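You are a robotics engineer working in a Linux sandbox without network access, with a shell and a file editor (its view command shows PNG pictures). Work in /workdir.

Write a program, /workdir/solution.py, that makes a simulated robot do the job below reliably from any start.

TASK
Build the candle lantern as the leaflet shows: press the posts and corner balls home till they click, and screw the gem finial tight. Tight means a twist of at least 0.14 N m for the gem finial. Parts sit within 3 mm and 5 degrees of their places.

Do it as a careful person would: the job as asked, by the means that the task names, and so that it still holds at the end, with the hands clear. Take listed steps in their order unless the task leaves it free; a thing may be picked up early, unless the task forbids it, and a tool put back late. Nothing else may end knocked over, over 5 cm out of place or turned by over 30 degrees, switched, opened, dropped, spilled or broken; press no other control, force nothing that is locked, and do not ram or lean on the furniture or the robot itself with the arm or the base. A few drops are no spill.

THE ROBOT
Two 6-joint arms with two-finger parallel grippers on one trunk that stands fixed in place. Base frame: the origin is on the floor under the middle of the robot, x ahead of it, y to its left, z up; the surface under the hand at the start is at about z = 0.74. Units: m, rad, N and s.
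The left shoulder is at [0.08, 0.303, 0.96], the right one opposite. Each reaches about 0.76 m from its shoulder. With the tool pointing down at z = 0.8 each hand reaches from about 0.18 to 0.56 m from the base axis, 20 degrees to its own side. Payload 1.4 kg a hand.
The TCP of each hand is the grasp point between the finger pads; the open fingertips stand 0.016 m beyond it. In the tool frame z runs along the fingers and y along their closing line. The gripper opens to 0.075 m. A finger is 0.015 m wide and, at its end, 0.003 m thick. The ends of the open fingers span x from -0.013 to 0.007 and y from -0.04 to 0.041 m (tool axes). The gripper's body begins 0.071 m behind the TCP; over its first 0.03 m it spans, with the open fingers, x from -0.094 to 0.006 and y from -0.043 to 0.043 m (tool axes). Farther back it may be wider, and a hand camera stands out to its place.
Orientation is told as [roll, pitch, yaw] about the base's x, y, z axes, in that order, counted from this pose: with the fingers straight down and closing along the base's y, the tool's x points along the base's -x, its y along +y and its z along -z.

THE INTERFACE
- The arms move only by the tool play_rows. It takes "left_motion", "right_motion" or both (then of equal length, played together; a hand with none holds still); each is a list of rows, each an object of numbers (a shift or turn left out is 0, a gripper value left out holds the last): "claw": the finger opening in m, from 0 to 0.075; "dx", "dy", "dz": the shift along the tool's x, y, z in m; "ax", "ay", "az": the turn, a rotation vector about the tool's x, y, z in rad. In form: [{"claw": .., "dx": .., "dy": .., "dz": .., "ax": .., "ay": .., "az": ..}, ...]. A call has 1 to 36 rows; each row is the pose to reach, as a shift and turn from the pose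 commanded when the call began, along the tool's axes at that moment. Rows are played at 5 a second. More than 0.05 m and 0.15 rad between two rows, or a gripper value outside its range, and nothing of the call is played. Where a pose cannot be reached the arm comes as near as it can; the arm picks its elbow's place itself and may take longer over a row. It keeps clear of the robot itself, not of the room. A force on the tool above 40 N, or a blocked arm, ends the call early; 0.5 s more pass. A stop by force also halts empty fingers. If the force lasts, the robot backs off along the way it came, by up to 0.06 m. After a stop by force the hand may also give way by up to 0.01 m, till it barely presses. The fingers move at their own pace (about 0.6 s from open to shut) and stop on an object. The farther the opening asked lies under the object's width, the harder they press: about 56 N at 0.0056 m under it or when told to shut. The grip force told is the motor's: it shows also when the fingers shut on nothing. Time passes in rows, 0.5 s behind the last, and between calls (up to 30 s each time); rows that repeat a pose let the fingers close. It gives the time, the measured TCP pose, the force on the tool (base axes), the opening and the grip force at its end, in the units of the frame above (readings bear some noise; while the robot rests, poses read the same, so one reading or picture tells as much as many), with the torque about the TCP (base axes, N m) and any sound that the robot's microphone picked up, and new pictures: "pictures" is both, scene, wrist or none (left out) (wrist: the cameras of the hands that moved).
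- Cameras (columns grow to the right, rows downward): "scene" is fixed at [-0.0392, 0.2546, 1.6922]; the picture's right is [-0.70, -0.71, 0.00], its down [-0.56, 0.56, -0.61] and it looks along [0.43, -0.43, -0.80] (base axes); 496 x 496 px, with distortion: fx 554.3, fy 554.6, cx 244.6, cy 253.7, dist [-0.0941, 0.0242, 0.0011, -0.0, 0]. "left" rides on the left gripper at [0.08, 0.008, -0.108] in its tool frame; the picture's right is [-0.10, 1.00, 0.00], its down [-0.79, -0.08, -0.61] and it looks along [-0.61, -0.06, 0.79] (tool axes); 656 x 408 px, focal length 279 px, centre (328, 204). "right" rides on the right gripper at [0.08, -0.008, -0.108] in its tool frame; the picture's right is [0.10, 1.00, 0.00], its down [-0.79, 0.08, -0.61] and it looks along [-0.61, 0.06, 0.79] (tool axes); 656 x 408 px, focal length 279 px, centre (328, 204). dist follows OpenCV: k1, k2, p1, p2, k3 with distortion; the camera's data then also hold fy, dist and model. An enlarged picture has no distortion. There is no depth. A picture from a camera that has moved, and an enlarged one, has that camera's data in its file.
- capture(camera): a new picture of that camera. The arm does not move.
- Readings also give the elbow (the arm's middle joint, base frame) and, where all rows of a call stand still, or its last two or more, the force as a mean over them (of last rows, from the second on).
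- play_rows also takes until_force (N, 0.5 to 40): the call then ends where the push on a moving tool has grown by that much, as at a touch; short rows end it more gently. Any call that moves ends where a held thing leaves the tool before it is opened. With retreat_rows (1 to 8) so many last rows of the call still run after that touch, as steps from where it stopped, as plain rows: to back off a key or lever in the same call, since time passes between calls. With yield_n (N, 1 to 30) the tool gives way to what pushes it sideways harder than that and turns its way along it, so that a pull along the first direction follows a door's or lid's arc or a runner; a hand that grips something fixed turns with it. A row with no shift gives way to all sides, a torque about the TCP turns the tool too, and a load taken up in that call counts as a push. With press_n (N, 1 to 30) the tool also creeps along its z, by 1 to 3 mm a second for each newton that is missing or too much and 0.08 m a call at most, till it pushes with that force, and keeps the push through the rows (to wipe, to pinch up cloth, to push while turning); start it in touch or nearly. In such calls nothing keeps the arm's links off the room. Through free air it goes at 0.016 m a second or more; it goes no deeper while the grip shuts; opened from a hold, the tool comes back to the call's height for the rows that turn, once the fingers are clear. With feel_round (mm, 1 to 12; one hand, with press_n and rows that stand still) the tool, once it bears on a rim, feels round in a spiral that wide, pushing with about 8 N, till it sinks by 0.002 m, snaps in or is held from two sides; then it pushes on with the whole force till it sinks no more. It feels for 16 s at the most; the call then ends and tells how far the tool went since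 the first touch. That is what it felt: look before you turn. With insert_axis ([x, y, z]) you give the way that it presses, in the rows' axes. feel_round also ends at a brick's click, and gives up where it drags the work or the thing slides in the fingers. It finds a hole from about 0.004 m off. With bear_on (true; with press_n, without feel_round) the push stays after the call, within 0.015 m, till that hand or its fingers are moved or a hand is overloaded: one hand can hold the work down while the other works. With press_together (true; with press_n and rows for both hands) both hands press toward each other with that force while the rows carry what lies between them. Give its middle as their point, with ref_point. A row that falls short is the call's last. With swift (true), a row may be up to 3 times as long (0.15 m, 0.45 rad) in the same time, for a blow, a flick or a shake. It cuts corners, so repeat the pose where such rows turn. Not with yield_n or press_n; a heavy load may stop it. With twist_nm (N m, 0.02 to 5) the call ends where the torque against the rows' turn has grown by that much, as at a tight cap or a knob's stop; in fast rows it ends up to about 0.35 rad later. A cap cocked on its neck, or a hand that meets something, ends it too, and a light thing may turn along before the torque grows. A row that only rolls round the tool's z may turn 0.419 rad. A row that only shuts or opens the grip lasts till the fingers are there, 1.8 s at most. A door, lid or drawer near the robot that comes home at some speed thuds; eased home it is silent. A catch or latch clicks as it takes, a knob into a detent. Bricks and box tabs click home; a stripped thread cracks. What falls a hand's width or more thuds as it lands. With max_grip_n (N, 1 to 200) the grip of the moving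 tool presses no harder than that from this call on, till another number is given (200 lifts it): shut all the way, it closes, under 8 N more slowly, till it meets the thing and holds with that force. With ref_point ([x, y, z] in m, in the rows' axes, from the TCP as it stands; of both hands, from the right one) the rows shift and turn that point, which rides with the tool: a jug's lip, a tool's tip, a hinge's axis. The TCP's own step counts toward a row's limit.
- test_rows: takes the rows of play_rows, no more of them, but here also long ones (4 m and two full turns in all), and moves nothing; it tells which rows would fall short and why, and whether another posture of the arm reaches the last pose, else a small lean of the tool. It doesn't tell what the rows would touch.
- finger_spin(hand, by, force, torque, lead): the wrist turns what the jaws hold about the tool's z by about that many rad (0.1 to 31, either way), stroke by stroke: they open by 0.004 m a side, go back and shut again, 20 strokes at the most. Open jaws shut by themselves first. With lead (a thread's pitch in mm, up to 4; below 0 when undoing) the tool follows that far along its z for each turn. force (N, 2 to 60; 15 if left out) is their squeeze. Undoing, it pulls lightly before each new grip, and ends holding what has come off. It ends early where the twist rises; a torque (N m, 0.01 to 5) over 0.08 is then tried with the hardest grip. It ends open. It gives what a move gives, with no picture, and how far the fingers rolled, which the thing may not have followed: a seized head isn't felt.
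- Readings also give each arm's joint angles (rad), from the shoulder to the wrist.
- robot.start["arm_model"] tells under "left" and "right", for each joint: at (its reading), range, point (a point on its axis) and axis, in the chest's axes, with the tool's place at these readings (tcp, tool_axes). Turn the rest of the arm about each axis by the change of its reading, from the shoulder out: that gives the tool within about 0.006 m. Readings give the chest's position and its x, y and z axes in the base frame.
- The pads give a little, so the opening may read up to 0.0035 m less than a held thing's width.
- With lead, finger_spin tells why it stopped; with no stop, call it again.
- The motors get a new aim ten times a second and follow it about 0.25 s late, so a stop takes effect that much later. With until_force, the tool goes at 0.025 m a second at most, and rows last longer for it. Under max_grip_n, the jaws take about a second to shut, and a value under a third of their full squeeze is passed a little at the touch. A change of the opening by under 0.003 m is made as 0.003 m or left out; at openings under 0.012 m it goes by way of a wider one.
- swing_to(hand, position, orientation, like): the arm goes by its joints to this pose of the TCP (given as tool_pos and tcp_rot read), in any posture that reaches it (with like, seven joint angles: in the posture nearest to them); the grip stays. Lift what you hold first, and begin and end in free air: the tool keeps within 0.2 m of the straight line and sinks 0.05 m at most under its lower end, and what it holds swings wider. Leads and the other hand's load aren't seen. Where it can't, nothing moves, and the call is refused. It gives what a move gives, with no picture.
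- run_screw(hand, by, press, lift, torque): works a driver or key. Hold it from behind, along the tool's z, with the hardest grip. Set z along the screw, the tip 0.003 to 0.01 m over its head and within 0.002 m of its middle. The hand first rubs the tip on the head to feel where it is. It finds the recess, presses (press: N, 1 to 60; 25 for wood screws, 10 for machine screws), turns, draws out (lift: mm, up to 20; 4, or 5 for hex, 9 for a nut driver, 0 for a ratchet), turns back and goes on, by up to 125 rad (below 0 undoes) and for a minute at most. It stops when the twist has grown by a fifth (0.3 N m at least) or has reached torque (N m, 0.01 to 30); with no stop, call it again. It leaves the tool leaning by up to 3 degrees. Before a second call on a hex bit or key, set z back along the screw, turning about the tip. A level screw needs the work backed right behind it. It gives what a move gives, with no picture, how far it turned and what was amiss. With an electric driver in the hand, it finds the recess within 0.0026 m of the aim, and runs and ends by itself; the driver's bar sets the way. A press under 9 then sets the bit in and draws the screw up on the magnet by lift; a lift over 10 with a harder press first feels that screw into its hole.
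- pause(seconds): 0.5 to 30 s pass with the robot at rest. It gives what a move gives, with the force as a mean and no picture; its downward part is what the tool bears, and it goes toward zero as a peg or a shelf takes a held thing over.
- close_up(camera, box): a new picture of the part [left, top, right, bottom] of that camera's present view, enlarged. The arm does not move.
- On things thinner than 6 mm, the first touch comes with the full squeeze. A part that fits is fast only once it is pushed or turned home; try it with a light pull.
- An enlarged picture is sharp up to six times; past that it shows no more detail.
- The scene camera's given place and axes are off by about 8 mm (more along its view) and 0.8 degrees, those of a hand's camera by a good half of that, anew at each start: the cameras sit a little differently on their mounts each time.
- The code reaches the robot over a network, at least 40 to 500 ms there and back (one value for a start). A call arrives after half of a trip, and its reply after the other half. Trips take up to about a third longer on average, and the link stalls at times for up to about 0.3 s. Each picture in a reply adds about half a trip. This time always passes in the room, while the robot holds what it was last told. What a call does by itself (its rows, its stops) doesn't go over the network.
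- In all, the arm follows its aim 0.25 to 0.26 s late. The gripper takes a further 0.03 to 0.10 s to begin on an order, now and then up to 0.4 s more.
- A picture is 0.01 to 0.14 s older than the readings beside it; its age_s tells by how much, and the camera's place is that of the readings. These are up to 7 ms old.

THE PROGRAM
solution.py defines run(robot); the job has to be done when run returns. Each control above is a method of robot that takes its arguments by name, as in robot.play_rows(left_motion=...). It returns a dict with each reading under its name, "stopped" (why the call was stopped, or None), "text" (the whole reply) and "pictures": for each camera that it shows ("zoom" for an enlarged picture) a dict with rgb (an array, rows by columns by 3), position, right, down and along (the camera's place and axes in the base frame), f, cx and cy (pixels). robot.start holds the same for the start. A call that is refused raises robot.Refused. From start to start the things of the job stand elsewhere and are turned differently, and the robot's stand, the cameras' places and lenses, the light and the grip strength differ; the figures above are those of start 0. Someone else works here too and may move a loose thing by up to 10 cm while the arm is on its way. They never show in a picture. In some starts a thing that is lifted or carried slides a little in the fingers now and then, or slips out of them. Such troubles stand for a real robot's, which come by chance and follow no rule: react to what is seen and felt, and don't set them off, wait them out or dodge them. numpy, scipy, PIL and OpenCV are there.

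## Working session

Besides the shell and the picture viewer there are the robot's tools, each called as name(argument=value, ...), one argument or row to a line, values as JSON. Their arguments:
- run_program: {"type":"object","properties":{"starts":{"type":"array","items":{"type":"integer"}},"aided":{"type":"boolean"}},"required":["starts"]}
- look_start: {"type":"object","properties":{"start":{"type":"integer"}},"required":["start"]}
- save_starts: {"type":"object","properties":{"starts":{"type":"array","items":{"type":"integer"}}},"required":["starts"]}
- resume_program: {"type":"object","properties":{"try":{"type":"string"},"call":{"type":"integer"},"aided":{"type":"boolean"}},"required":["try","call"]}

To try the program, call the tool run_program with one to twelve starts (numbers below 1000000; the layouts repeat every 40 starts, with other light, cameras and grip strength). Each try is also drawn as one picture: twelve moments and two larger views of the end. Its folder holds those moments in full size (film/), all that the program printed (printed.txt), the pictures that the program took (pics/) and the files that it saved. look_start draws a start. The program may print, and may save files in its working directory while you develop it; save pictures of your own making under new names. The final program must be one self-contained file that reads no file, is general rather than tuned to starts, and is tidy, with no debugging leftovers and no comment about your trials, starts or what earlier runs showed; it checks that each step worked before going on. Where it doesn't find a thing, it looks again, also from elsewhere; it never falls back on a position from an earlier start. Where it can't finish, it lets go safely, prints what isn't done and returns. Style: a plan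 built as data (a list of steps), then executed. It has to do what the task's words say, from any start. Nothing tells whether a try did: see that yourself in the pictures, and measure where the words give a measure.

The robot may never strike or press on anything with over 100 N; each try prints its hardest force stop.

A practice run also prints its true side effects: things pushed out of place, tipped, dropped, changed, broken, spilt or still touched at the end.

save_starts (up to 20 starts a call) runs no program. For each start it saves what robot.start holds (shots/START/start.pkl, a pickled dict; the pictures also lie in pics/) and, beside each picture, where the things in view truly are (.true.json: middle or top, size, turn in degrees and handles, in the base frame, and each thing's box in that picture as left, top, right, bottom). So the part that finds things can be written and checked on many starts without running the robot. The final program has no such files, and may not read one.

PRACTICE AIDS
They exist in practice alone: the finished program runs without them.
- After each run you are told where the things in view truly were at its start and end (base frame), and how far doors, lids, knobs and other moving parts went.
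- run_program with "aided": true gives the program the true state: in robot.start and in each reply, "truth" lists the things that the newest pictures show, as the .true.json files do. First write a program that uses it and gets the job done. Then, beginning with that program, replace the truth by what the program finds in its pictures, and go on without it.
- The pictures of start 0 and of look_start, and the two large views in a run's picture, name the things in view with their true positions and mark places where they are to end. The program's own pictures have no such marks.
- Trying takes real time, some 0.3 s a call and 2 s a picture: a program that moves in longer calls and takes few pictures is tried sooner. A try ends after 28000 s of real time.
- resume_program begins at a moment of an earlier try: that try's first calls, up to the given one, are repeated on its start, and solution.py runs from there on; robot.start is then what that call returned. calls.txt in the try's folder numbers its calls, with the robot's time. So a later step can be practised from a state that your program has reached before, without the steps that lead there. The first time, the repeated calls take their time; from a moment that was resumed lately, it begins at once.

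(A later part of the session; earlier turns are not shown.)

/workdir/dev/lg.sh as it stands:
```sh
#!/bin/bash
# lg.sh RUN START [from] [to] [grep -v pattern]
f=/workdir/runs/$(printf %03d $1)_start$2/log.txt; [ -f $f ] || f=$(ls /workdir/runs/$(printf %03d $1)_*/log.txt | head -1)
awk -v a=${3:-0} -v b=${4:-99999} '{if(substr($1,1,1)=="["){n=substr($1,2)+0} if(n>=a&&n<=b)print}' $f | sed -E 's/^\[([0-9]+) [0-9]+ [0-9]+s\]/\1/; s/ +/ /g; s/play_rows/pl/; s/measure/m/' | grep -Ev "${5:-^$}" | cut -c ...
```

```bash
cd /workdir; W=130 dev/lg.sh 51 168 60 200 'm . (right|left|tray|rack) | pl |FRONT' | head -120
```

```text
61 m r plinth None sup 0.00 seen 0.00 surp -1 moved [-0. 0. 0. -0. -0. -0.] z1.0
62 examine frame sup 0.93 seen 0.44 col 1.00 [ 0.54 -0.18 0.76] tilt 0/0
63 examine roof sup 0.77 seen 0.87 col 0.97 [ 0.57 -0.32 0.77] tilt 0/0
64 examine candle sup 0.17 seen 0.63 col 0.85 [ 0.23 -0.41 0.76] tilt 93/90
65 examine candle sup 0.17 seen 0.87 col 0.83 [ 0.23 -0.43 0.75] tilt 97/90
66 examine candle sup 0.20 seen 1.00 col 0.67 [ 0.25 -0.42 0.78] tilt 11/0
67 examine finial sup 0.68 seen 0.78 col 0.93 [ 0.34 -0.33 0.75] tilt 29/29
68 examine ball 1 sup 0.88 seen 0.94 col 1.00 [ 0.45 -0.3 0.76] tilt 0/0
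69 examine ball 2 sup 0.87 seen 0.95 col 1.00 [ 0.5 -0.31 0.76] tilt 11/0
70 CUTS 0.6032961722551128 [np.float64(0.7689912386188676), np.float64(0.51943911521023)]
70 CUTS 0.6063194015830208 [np.float64(0.7661032413166332), np.float64(0.5081891013066296)]
70 examine ball 3 sup 0.77 seen 0.83 col 0.97 [ 0.47 -0.4 0.75] tilt 105/0
71 examine ball 4 sup 0.20 seen 0.94 col 1.00 [ 0.23 -0.42 0.76] tilt 0/0
72 examine ball 4 sup 0.25 seen 0.86 col 1.00 [ 0.19 -0.76 0.76] tilt 19/0
75 m r plinth None sup 0.00 seen 0.00 surp -1 moved [ 0. 0. -0. -0. 0. -0.] z1.0
76 examine candle sup 0.10 seen 0.48 col 0.80 [ 0.58 -0.77 0.77] tilt 88/90
77 examine candle sup 0.12 seen 0.46 col 0.50 [ 0.58 -0.75 0.76] tilt 97/90
78 examine candle sup 0.10 seen 0.44 col 0.77 [ 0.59 -0.75 0.77] tilt 85/90
79 examine candle sup 0.09 seen 0.50 col 1.00 [ 0.6 -0.79 0.76] tilt 90/90
80 examine ball 4 sup 0.19 seen 0.42 col 1.00 [ 0.62 -0.33 0.75] tilt 0/0
81 examine ball 4 sup 0.20 seen 0.43 col 1.00 [ 0.62 -0.32 0.75] tilt 0/0
82 examine ball 4 sup 0.22 seen 0.95 col 1.00 [ 0.38 -0.78 0.75] tilt 1/0
86 m l plinth None sup 0.65 seen 0.15 surp -1 moved [ 0. 0. 0. -0. -0. -0.] z1.0
87 examine candle sup 0.42 seen 0.59 col 0.83 [0.51 0.11 0.76] tilt 95/90
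88 examine candle sup 0.48 seen 0.50 col 0.87 [0.51 0.11 0.76] tilt 101/94
89 examine ball 4 sup 0.54 seen 0.12 col 0.73 [0.64 0.19 0.76] tilt 0/0
93 m r plinth True sup 0.62 seen 0.88 surp 0 moved [-1.8 -0.6 -1.2 -0.1 0.2 0.1] z1.0
94 examine candle sup 0.20 seen 1.00 col 1.00 [ 0.26 -0.24 0.78] tilt 21/21
95 examine candle sup 0.17 seen 1.00 col 1.00 [ 0.26 -0.24 0.77] tilt 20/21
96 examine candle sup 0.19 seen 1.00 col 0.87 [ 0.26 -0.23 0.78] tilt 14/21
97 examine candle sup 0.60 seen 0.32 col 0.80 [ 0.56 -0.12 0.76] tilt 94/92
98 examine ball 4 sup 0.91 seen 0.94 col 1.00 [ 0.42 -0.16 0.76] tilt 0/0
101 m r plinth True sup 0.66 seen 0.99 surp 1 moved [ 1.3 -4.2 -1.2 -0.1 0. -0.3] z1.0
102 examine candle sup 0.83 seen 0.97 col 0.47 [ 0.41 -0.22 0.78] tilt 1/0
103 examine candle sup 0.83 seen 0.97 col 0.53 [ 0.41 -0.22 0.78] tilt 1/0
104 examine candle sup 0.83 seen 0.97 col 0.53 [ 0.41 -0.22 0.78] tilt 1/0
105 examine candle sup 0.83 seen 0.97 col 0.50 [ 0.41 -0.22 0.78] tilt 1/0
109 m l plinth None sup 0.00 seen 0.00 surp -1 moved [ 0. 0. -0. -0. 0. -0.] z1.0
109 examine tray sup 0.64 seen 0.25 col 0.63 [ 0.44 -0.22 0.76] tilt 0/0
112 m l plinth True sup 0.70 seen 0.87 surp 0 moved [-1.4 -1.2 -1.2 0. 0.1 -0.1] z1.0
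113 examine candle sup 0.26 seen 0.96 col 0.67 [ 0.25 -0.69 0.78] tilt 36/21
114 examine candle sup 0.21 seen 0.96 col 1.00 [ 0.26 -0.71 0.77] tilt 94/90
115 examine candle sup 0.26 seen 0.75 col 0.93 [ 0.21 -0.72 0.76] tilt 101/90
115 examine tray sup 0.30 seen 0.29 col 0.60 [ 0.45 -0.33 0.78] tilt 1/0
115 examine tray sup 0.23 seen 0.21 col 0.70 [ 0.5 -0.18 0.76] tilt 0/0
119 m r plinth None sup 0.00 seen 0.00 surp -1 moved [ 0. 0. -0. -0. -0. 0.] z1.0
120 examine candle sup 0.29 seen 0.89 col 1.00 [ 0.65 -0.78 0.76] tilt 92/90
124 m l plinth None sup 0.00 seen 0.00 surp -1 moved [-0. 0. -0. 0. 0. 0.] z1.0
124 examine tray sup 0.00 seen 0.00 col 0.90 [ 0.45 -0.12 0.76] tilt 0/0
124 TROUBLE arms calibrated : cannot find the candle
127 m l plinth None sup 0.69 seen 0.40 surp -1 moved [-0. 0. 0. -0. 0. 0.] z1.0
128 examine candle sup 0.82 seen 0.97 col 0.93 [ 0.41 -0.22 0.78] tilt 1/0
132 m r plinth True sup 0.64 seen 0.88 surp 0 moved [ 0.9 -0.9 0.6 -0.1 -0.1 -0. ] z1.0
133 m r plinth True sup 0.70 seen 0.88 surp 0 moved [ 0.3 -0.1 -0.2 -0. 0. 0. ] z3.2
136 m r plinth True sup 0.61 seen 0.88 surp 0 moved [ 1. -1.7 0.1 -0.1 -0. 0. ] z1.0
137 m r plinth True sup 0.64 seen 0.88 surp 0 moved [ 0.2 0.3 -0.6 0. 0. 0. ] z2.5
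140 m r plinth True sup 0.66 seen 0.93 surp 2 moved [ 2.1 -1.7 -1. -0.1 -0. -0.3] z1.0
141 m r plinth True sup 0.70 seen 0.93 surp 1 moved [ 0.2 0.3 -0.5 0. 0.1 -0. ] z2.5
145 m l plinth True sup 0.66 seen 0.89 surp 1 moved [ 0.6 -0.8 -0. -0. -0.1 0. ] z1.0
146 m l plinth True sup 0.70 seen 0.89 surp 1 moved [ 0.4 0.1 -0.4 0.1 -0.1 0.1] z2.9
149 m l plinth True sup 0.62 seen 0.87 surp 1 moved [ 0.9 1. -0.7 0.1 -0. 0.2] z1.0
150 m l plinth True sup 0.74 seen 0.87 surp 1 moved [ 0. -0.3 -0.3 -0.1 -0.1 0. ] z2.8
153 m l plinth True sup 0.68 seen 0.88 surp 0 moved [ 0.1 -0.4 -0.5 0.1 -0. -0. ] z1.0
154 m l plinth True sup 0.67 seen 0.88 surp 0 moved [ 0.1 -0. -0.2 0.1 -0.1 0. ] z2.6
154 CHECKPOINT plinth within reach
154 WORK PLACE [-0.12 0.03 -0.21] cost 39.9, staying 125.0
155 FETCH plinth left cost 1.3 tilt 0 [-1.41 -1.41 37. ] slant 0
157 m l plinth False sup 0.07 seen 0.74 surp -1 moved [ 0. 0. 0. 0. -0. 0.] z1.6
159 TROUBLE plinth within reach : the plinth is not where it should be
164 m r plinth False sup 0.08 seen 0.89 surp -1 moved [0. 0. 0. 0. 0. 0.] z2.8
165 examine plinth sup 0.72 seen 0.88 col 0.97 [0.45 0.04 0.75] tilt 0/0
165 WORK PLACE [-0.07 0.02 -0.21] cost 38.8, staying 100.7
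167 FETCH plinth left cost 0.6 tilt 0 [ 1.73 1. 37. ] slant 0
169 m l plinth True sup 0.65 seen 0.74 surp 3 moved [-1.5 -2.3 -1.4 -0. -0.1 -0. ] z1.6
173 m l plinth True sup 0.60 seen 0.70 surp 0 moved [-0.1 -0.5 0. -0. -0.1 -0. ] z1.5
181 m l plinth True sup 0.60 seen 0.63 surp 1 moved [ 0.3 0.9 0.3 0.2 -0.1 0.1] z1.4
184 m l plinth True sup 0.57 seen 0.63 surp 0 moved [ 0. 0. 0.1 -0. 0. -0. ] z1.4
188 DOWN [ 3.29 -2.91 0.97 -0.18 -0.26 -0.57]
191 m l plinth True sup 0.61 seen 0.75 surp 1 moved [-0.3 -1. -0.2 -0. -0.1 -0.7] z1.6
191 CHECKPOINT cup in the ring
192 FETCH cup left cost 13.3 tilt 28 [-5.83 -1.56 22.07] slant 0
194 m l cup False sup 0.09 seen 0.89 surp -1 moved [ 0. -0. 0. 0. 0. -0.] z4.2
196 TROUBLE cup in the ring : the cup is not where it should be
199 m l plinth None sup 0.62 seen 0.25 surp -1 moved [ 0. -0. 0. -0. 0. -0.] z1.0
200 m l cup False sup 0.08 seen 0.86 surp -1 moved [ 0. 0. -0. -0. -0. 0.] z4.5
```

```bash
cd /workdir; W=200 dev/lg.sh 36 58 670 690 'm . (right|left|tray|rack) ' | head -30; echo; grep -h "examine" /dev/null; for f in runs/0{38,42,43,46,47,48,50,51}_start*/log.txt; do awk -v f=$(echo $f | cut -d/ -f2) '/examine/ && !/tray|rack/ {for(i=1;i<=NF;i++){if($i=="sup")s=$(i+1);if($i=="seen")e=$(i+1);if($i=="col")c=$(i+1)} if(s>0.7&&s<=0.84&&c>0.35&&c<=0.65&&e>0.58) print f,$0}' $f; done | sed -E 's/ +/ /g' | cut -c1-130 | head -60
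```

```text
670 m r post 2 True sup 0.79 seen 0.60 surp 4 moved [ 0.7 -0.9 0.2 -0.2 2.2 1.2] z3.3
671 m r post 4 True sup 0.68 seen 0.56 surp 16 moved [-0.6 1.7 1.5 -0.2 -0.3 -0.6] z3.1
672 m r pane 2 True sup 0.48 seen 0.46 surp 15 moved [ 3. -1.1 1.6 -0.5 -1. -0.5] z3.1
672 IN [ 1.19 -0.22 15.13 1.05 2.69 -0.52]
673 pl l 2 [0. 0. 0. 0. 0. 0.] F[ 1. -0. 2.] T[-0.14 -0.12 0.04] w10.4 
674 pl l 10 [ -7.85 10.9 -62.44 -0.07 7.43 4.22] F[ 4. -7. -1.] T[-0.16 -0.03 -0.01] w10.4 
675 m l plinth False sup 0.11 seen 0.25 surp -1 moved [ 0. -0. 0. 0. -0. -0.] z2.2
676 m l pane 2 False sup 0.17 seen 0.30 surp -1 moved [ 0. 0. 0. -0. -0. -0.] z2.1
677 m r plinth False sup 0.37 seen 0.12 surp -1 moved [ 0. 0. 0. -0. 0. 0.] z3.3
678 m r pane 2 False sup 0.37 seen 0.70 surp -1 moved [-0. 0. 0. 0. 0. -0.] z3.0
678 SEATED [False, False] [0. 0. 0. 0. 0. 0.]
678 TROUBLE right lattice pane : the pane 2 is not where it should be
679 pl l 27 [111.34 678.19 -25.91 -0.98 29.2 -55.75] F[-1. -0. -1.] T[-0.09 -0.07 0.03] w9.8 {'stopped': 'stopped in row 4 (left hand): the held thing left the tool; the commanded pose is now the md o
679 TEXT stopped in row 4 (left hand): the held thing left the tool; the commanded pose is now the md one
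680 pl r 18 [ 103.38 70.61 -206.47 52.13 29.49 94.6 ] F[-2. 2. -2.] T[-0.03 -0.03 0.04] w14.1 
681 pl l 24 [134.32 627.57 -0.69 1.76 25.56 -51.82] F[1. 1. 1.] T[0.02 0.04 0.04] w9.4 
683 pl r 19 [ 193.95 245.1 16.1 2.42 -0.13 -123.31] F[6. 1. 3.] T[0.02 0.08 0.04] w14.1 
684 m r plinth None sup 0.13 seen 0.32 surp -1 moved [ 0. 0. -0. -0. 0. 0.] z1.0
685 m r pane 2 False sup 0.07 seen 0.64 surp -1 moved [ 0. -0. 0. -0. -0. -0.] z4.5
686 examine pane 2 sup 0.35 seen 0.68 col 0.85 [ 0.6 -0.23 0.75] tilt 80/90
686 FRONT 250.42190566469003 197.2434099740729
688 pl r 15 [-74.14 20.98 4.88 -3.24 3.49 87.96] F[-2. -1. -1.] T[-0.09 -0.02 0.05] w14.1 
689 m r plinth None sup 0.29 seen 0.32 surp -1 moved [-0. 0. 0. -0. -0. -0.] z1.0
690 m r pane 2 False sup 0.33 seen 0.64 surp -1 moved [ 0. 0. 0. 0. -0. 0.] z3.1

038_start81 [29 48 23s] examine candle sup 0.75 seen 0.97 col 0.57 [ 0.34 -0.49 0.78] tilt 1/0
042_start83 [131 197 71s] examine candle sup 0.80 seen 0.97 col 0.50 [ 0.23 -0.38 0.78] tilt 1/0
042_start83 [132 197 72s] examine candle sup 0.80 seen 0.97 col 0.53 [ 0.23 -0.38 0.78] tilt 1/0
042_start89 [18 16 14s] examine finial sup 0.76 seen 1.00 col 0.53 [ 0.17 -0.44 0.75] tilt 180/180
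042_start89 [19 16 14s] examine finial sup 0.77 seen 1.00 col 0.53 [ 0.17 -0.44 0.75] tilt 180/180
042_start90 [14 13 14s] examine finial sup 0.75 seen 1.00 col 0.60 [ 0.16 -0.49 0.75] tilt 180/180
043_start101 [40 66 17s] examine finial sup 0.76 seen 1.00 col 0.63 [ 0.25 -0.59 0.75] tilt 127/124
046_start127 [20 14 18s] examine finial sup 0.80 seen 0.94 col 0.63 [ 0.29 -0.59 0.76] tilt 0/0
047_start127 [19 14 15s] examine finial sup 0.79 seen 0.94 col 0.63 [ 0.29 -0.59 0.76] tilt 0/0 MEM 395
048_start141 [33 58 22s] examine finial sup 0.79 seen 1.00 col 0.57 [ 0.25 -0.58 0.75] tilt 126/124
051_start168 [102 137 58s] examine candle sup 0.83 seen 0.97 col 0.47 [ 0.41 -0.22 0.78] tilt 1/0
051_start168 [103 137 59s] examine candle sup 0.83 seen 0.97 col 0.53 [ 0.41 -0.22 0.78] tilt 1/0
051_start168 [104 137 60s] examine candle sup 0.83 seen 0.97 col 0.53 [ 0.41 -0.22 0.78] tilt 1/0
051_start168 [105 137 60s] examine candle sup 0.83 seen 0.97 col 0.50 [ 0.41 -0.22 0.78] tilt 1/0
```

```bash
cd /workdir; W=140 dev/lg.sh 51 175 445 500 'm . (right|left|tray) ' | head -70; echo;  W=170 dev/lg.sh 51 172 1148 1162 'm . (right|left|tray) ' | head -30
```

```text
445 m r pane 1 True sup 0.68 seen 0.35 surp 0 moved [ 0. 0.1 -0. 0. 0.2 -0.3] z2.1
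446 m l plinth True sup 0.75 seen 0.25 surp 0 moved [ 0.2 0.1 0. 0. 0. -0.1] z2.7
447 m l pane 1 True sup 0.70 seen 0.43 surp 15 moved [ 1.5 -0.7 0. 0.1 -0.2 0.1] z2.6
447 SEATED [True, True] [ 1.19 -0.33 0.04 0.18 -0.03 -0.11]
447 CHECKPOINT right lattice pane
448 pl l 24 [ 162.55 -235.23 -500.32 -59.29 57.21 -134.94] F[-1. -0. -0.] T[-0.01 -0.07 -0.02] w13.9 
449 FETCH pane 2 right cost 2.2 tilt 24 [-18.27 0. 80.67] slant 0
450 pl r 17 [ 15.24 185.34 -4.16 -31.63 -10.65 -96.96] F[-2. -3. 0.] T[-0.03 0. -0.05] w16.1 
451 m r rack True sup 0.81 seen 0.52 surp 1 moved [-1.1 -0.3 -0.2 -0.1 0.1 0.1] z1.0
452 m r pane 2 False sup 0.39 seen 0.86 surp -1 moved [-0. 0. 0. 0. -0. 0.] z2.1
454 pl r 1 [ 1.08 -0.1 5.81 -0.57 0.06 -0.23] F[-2. -2. 0.] T[-0.05 0.01 0.01] w16.1 
454 TROUBLE right lattice pane : the pane 2 is not where it should be
455 pl r 24 [ 532.27 129.57 -365.92 29.76 12.08 136.99] F[-2. 3. -2.] T[-0.11 0.03 0.05] w16.1 
457 pl l 13 [ 188.04 -289.42 20.26 -5.08 -0.46 61.07] F[-3. 2. -1.] T[ 0. -0.04 -0.04] w13.9 
458 m l plinth True sup 0.86 seen 0.31 surp 1 moved [-0.4 -1.1 1.1 -0.1 0.1 0.1] z1.0
458 m l rack True sup 0.72 seen 0.65 surp 1 moved [ 0. 0.5 0.7 0. 0. -0. ] z1.0
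459 m l pane 2 False sup 0.54 seen 0.81 surp -1 moved [ 0. 0. 0. -0. 0. 0.] z4.5
459 FRONT 154.35040832017498 181.75279383656846
461 pl l 14 [-28.66 24.09 3.19 18.2 17.81 -81.55] F[4. 0. 1.] T[-0.04 0.02 -0.03] w13.9 
462 m l plinth None sup 0.00 seen 0.00 surp -1 moved [ 0. -0. -0. -0. 0. 0.] z1.0
462 m l rack True sup 0.76 seen 0.55 surp 4 moved [ 2.2 2.7 -0.3 0.2 0. 0.4] z1.0
463 m l pane 2 True sup 0.78 seen 0.87 surp 1 moved [ 0.1 -0.1 -0.1 -0.1 -2.1 0.3] z3.2
463 FRONT 154.35040832017498 181.63488714312408
464 pl l 12 [-233.07 231.88 -104.38 -2.83 -19.11 20.5 ] F[2. 3. 1.] T[ 0. -0.04 0.02] w13.9 
465 FETCH pane 2 right cost 4.7 tilt 24 [ 9.73 0. 80.67] slant 0
466 pl r 25 [ 415.4 525.29 93.64 -28.7 -14.73 -136.57] F[-7. -9. -2.] T[ 0.06 0. -0.05] w16.1 
467 m r rack True sup 0.85 seen 0.46 surp 0 moved [-0.7 -0.2 -0.2 -0.1 0. 0.1] z1.0
468 m r pane 2 True sup 0.63 seen 0.68 surp 2 moved [-0.2 -0.5 -0.4 -0. 0.1 -0.2] z2.0
470 pl r 3 [-0.78 5.09 19.2 -0.28 -0.21 -0.62] F[-3. -3. -0.] T[-0.02 0. -0.02] w16.1 
471 pl r 1 [ 1.52 -0.02 -0.67 -0. 0.6 0.3 ] F[-4. -3. -1.] T[ 0.02 -0.02 -0.01] w16.1 
472 pl r 1 [-0.03 -1.73 0.08 0.1 -0.22 0.17] F[2. 1. 1.] T[-0.03 0.04 0.03] w16.1 
473 m r pane 2 True sup 0.62 seen 0.71 surp 1 moved [ 0. -0.6 -0.7 -0.1 0.2 -0.1] z1.9
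475 pl r 7 [ 0.73 -1.74 55.94 -0.04 0. 0.35] F[-1. -2. 0.] T[-0.02 0.08 0.01] w16.1 
476 pl r 1 [-2.33 0.08 0.97 0.2 -0.35 -0.37] F[-2. -3. -1.] T[ 0. -0.05 0.02] w16.1 
477 pl r 1 [ 0.01 1.32 -0.05 0.08 0.04 -0.28] F[3. 3. 0.] T[-0.01 0.03 0.04] w16.1 
478 pl r 1 [ 1.63 -0.06 -0.69 -0.16 0.05 0.18] F[3. 4. 0.] T[-0.02 0.01 0.03] w16.1 
479 pl r 7 [ -2.98 -1.22 -75.31 0.18 -0.33 -0.27] F[5. 7. 0.] T[-0.04 -0.03 0. ] w16.1 
479 TROUBLE right lattice pane : the fingers do not get round the pane 2
480 pl r 25 [ 555.33 122.58 -376.9 29.25 15.11 137.57] F[ 2. -1. -0.] T[ 0. -0.02 -0.01] w16.1 
481 FETCH pane 2 left cost 5.2 tilt 48 [-8.2 0. 78.53] slant 0
482 pl l 23 [ 193.88 -326.82 127.39 55.21 -19.31 136.36] F[-5. -1. -0.] T[ 0.1 -0.02 0.04] w16.9 
483 m l rack True sup 0.85 seen 0.50 surp 0 moved [-0.1 0.1 -0.3 0. -0. -0.1] z1.0
484 m l pane 2 True sup 0.77 seen 0.67 surp 1 moved [ 0.1 0.3 -0.1 0. 0.1 -0.1] z2.1
486 pl l 3 [-3.38 2.78 16.53 -0.02 -0.46 0.72] F[1. 1. 1.] T[ 0.06 0.01 -0.04] w16.9 
487 m l pane 2 True sup 0.55 seen 0.74 surp 0 moved [-0.3 -0.2 -0.3 -0. 0.1 0. ] z2.0
489 pl l 8 [ 0.72 2.35 56.67 -0.37 0.15 -0.36] F[1. 0. 2.] T[ 0. 0.02 -0.02] w16.9 
490 pl l 2 [0. 0. 0. 0. 0. 0.] F[1. 2. 1.] T[-0.03 0.09 0. ] w2.2 
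491 pl l 6 [-25.3 0.18 -22.95 -0.33 0.26 -0.25] F[-3. 0. -2.] T[-0.09 -0.09 -0.06] w2.2 
492 m l pane 2 True sup 0.56 seen 0.56 surp 1 moved [ 0.3 0.2 -0.5 -0. -0.1 -0.1] z1.5
493 m l pane 2 True sup 0.60 seen 0.56 surp 0 moved [ 0. -0.1 -0.3 -0.1 0. 0. ] z1.5
493 PLACE costs [ 3. 1000001.66]
495 pl l 20 [-294.53 -4.33 147.66 -60.41 -3.24 -52.21] F[-2. 4. -1.] T[ 0.04 -0.01 0. ] w2.2 
495 LOOKOUTS 689 [3.14 3.15 3.34 3.41]
497 pl r 16 [ 10.07 247.34 50.28 -29.85 -24.66 -90.75] F[ 5. -5. 2.] T[0.1 0.04 0. ] w16.1 
499 m l pane 2 True sup 0.74 seen 0.57 surp 1 moved [ 0.5 -0.2 -0.2 -0.1 -0.2 0. ] z1.5
500 m l plinth None sup 0.00 seen 0.00 surp -1 moved [ 0. -0. 0. -0. 0. 0.] z1.3

1148 m r finial True sup 0.77 seen 1.00 surp 2 moved [ 0.8 0.2 -0.1 0. -0.1 -0. ] z4.5
1150 pl r 3 [-1.3 0.51 24.17 0.16 0.1 -0.21] F[ 1. -0. 2.] T[0. 0.04 0.06] w40.1 
1151 pl r 1 [-0.04 1.45 0.25 -0.02 0.14 0.07] F[ 1. -2. -0.] T[0.05 0.02 0.03] w40.1 
1152 pl r 2 [0. 0. 0. 0. 0. 0.] F[ 0. -2. 0.] T[0.03 0.02 0.02] w26.9 
1153 pl r 6 [ 3.59 6.66 -33.64 0.03 0.01 -0.11] F[ 2. -4. -3.] T[-0.1 -0.05 0.06] w26.9 
1154 m r finial True sup 0.78 seen 0.94 surp 4 moved [ 1.7 0. -0. 1.2 0.4 0.9] z4.5
1155 m r finial True sup 0.76 seen 0.94 surp 0 moved [ 0.1 0. -0.1 0.1 0.1 0.1] z4.5
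1155 PLACE costs [1000012.42 1000012.43 1000012.43]
1155 REGRASP direct 1000012.4 down 1000018.2 over 13.7 [0.75 0. 0.66]
1156 NOT THERE None [ 90.34 567.96 144.39 52.74 -51.59 -55.67] [-0.7 0.85 1.41 1.09 -0.04 -0.74] (array([ 0.77, 0.33, 2.48, -1.01, 0.36, 1.47]), np.float64(0.530451323289
1156 NOT THERE None [ 90.34 567.96 144.39 52.74 -51.59 -55.67] [-0.7 0.85 1.41 1.09 -0.04 -0.74] (array([ 0.77, 0.33, 2.48, -1.01, 0.36, 1.47]), np.float64(0.530451323289
1156 NOT THERE None [ 90.34 567.96 144.39 52.74 -51.59 -55.67] [-0.7 0.85 1.41 1.09 -0.04 -0.74] (array([ 0.77, 0.33, 2.48, -1.01, 0.36, 1.47]), np.float64(0.530451323289
1156 NOT THERE None [ 90.34 567.96 144.39 52.74 -51.59 -55.67] [-0.7 0.85 1.41 1.09 -0.04 -0.74] (array([ 0.77, 0.33, 2.48, -1.01, 0.36, 1.47]), np.float64(0.530451323289
1156 TROUBLE gem finial on its stud : the right arm finds no way to its place
1157 m r finial True sup 0.76 seen 0.95 surp 0 moved [ 0. 0. -0. 0.1 -0. 0. ] z4.5
1157 PLACE costs [1000012.43 1000012.44 1000012.44]
1157 REGRASP direct 1000012.4 down 1000018.2 over 13.7 [0.75 0. 0.66]
1159 pl r 18 [ 84.28 466.06 -100.37 -19.33 34.81 68.14] F[ 2. -2. 1.] T[-0.07 0.05 0.04] w26.9 
1160 m r finial True sup 0.74 seen 0.92 surp 0 moved [ 0. -0. 0.1 -0. 0. 0. ] z4.5
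1161 pl l 35 [ 427.81 -431.17 44.68 106.86 -132.45 151.29] F[ 4. -3. -1.] T[0.08 0.09 0. ] w40.3 
1162 m l finial True sup 0.83 seen 0.49 surp 2 moved [-1.5 0.4 -0.2 -0.2 -0.2 0.1] z4.5
```

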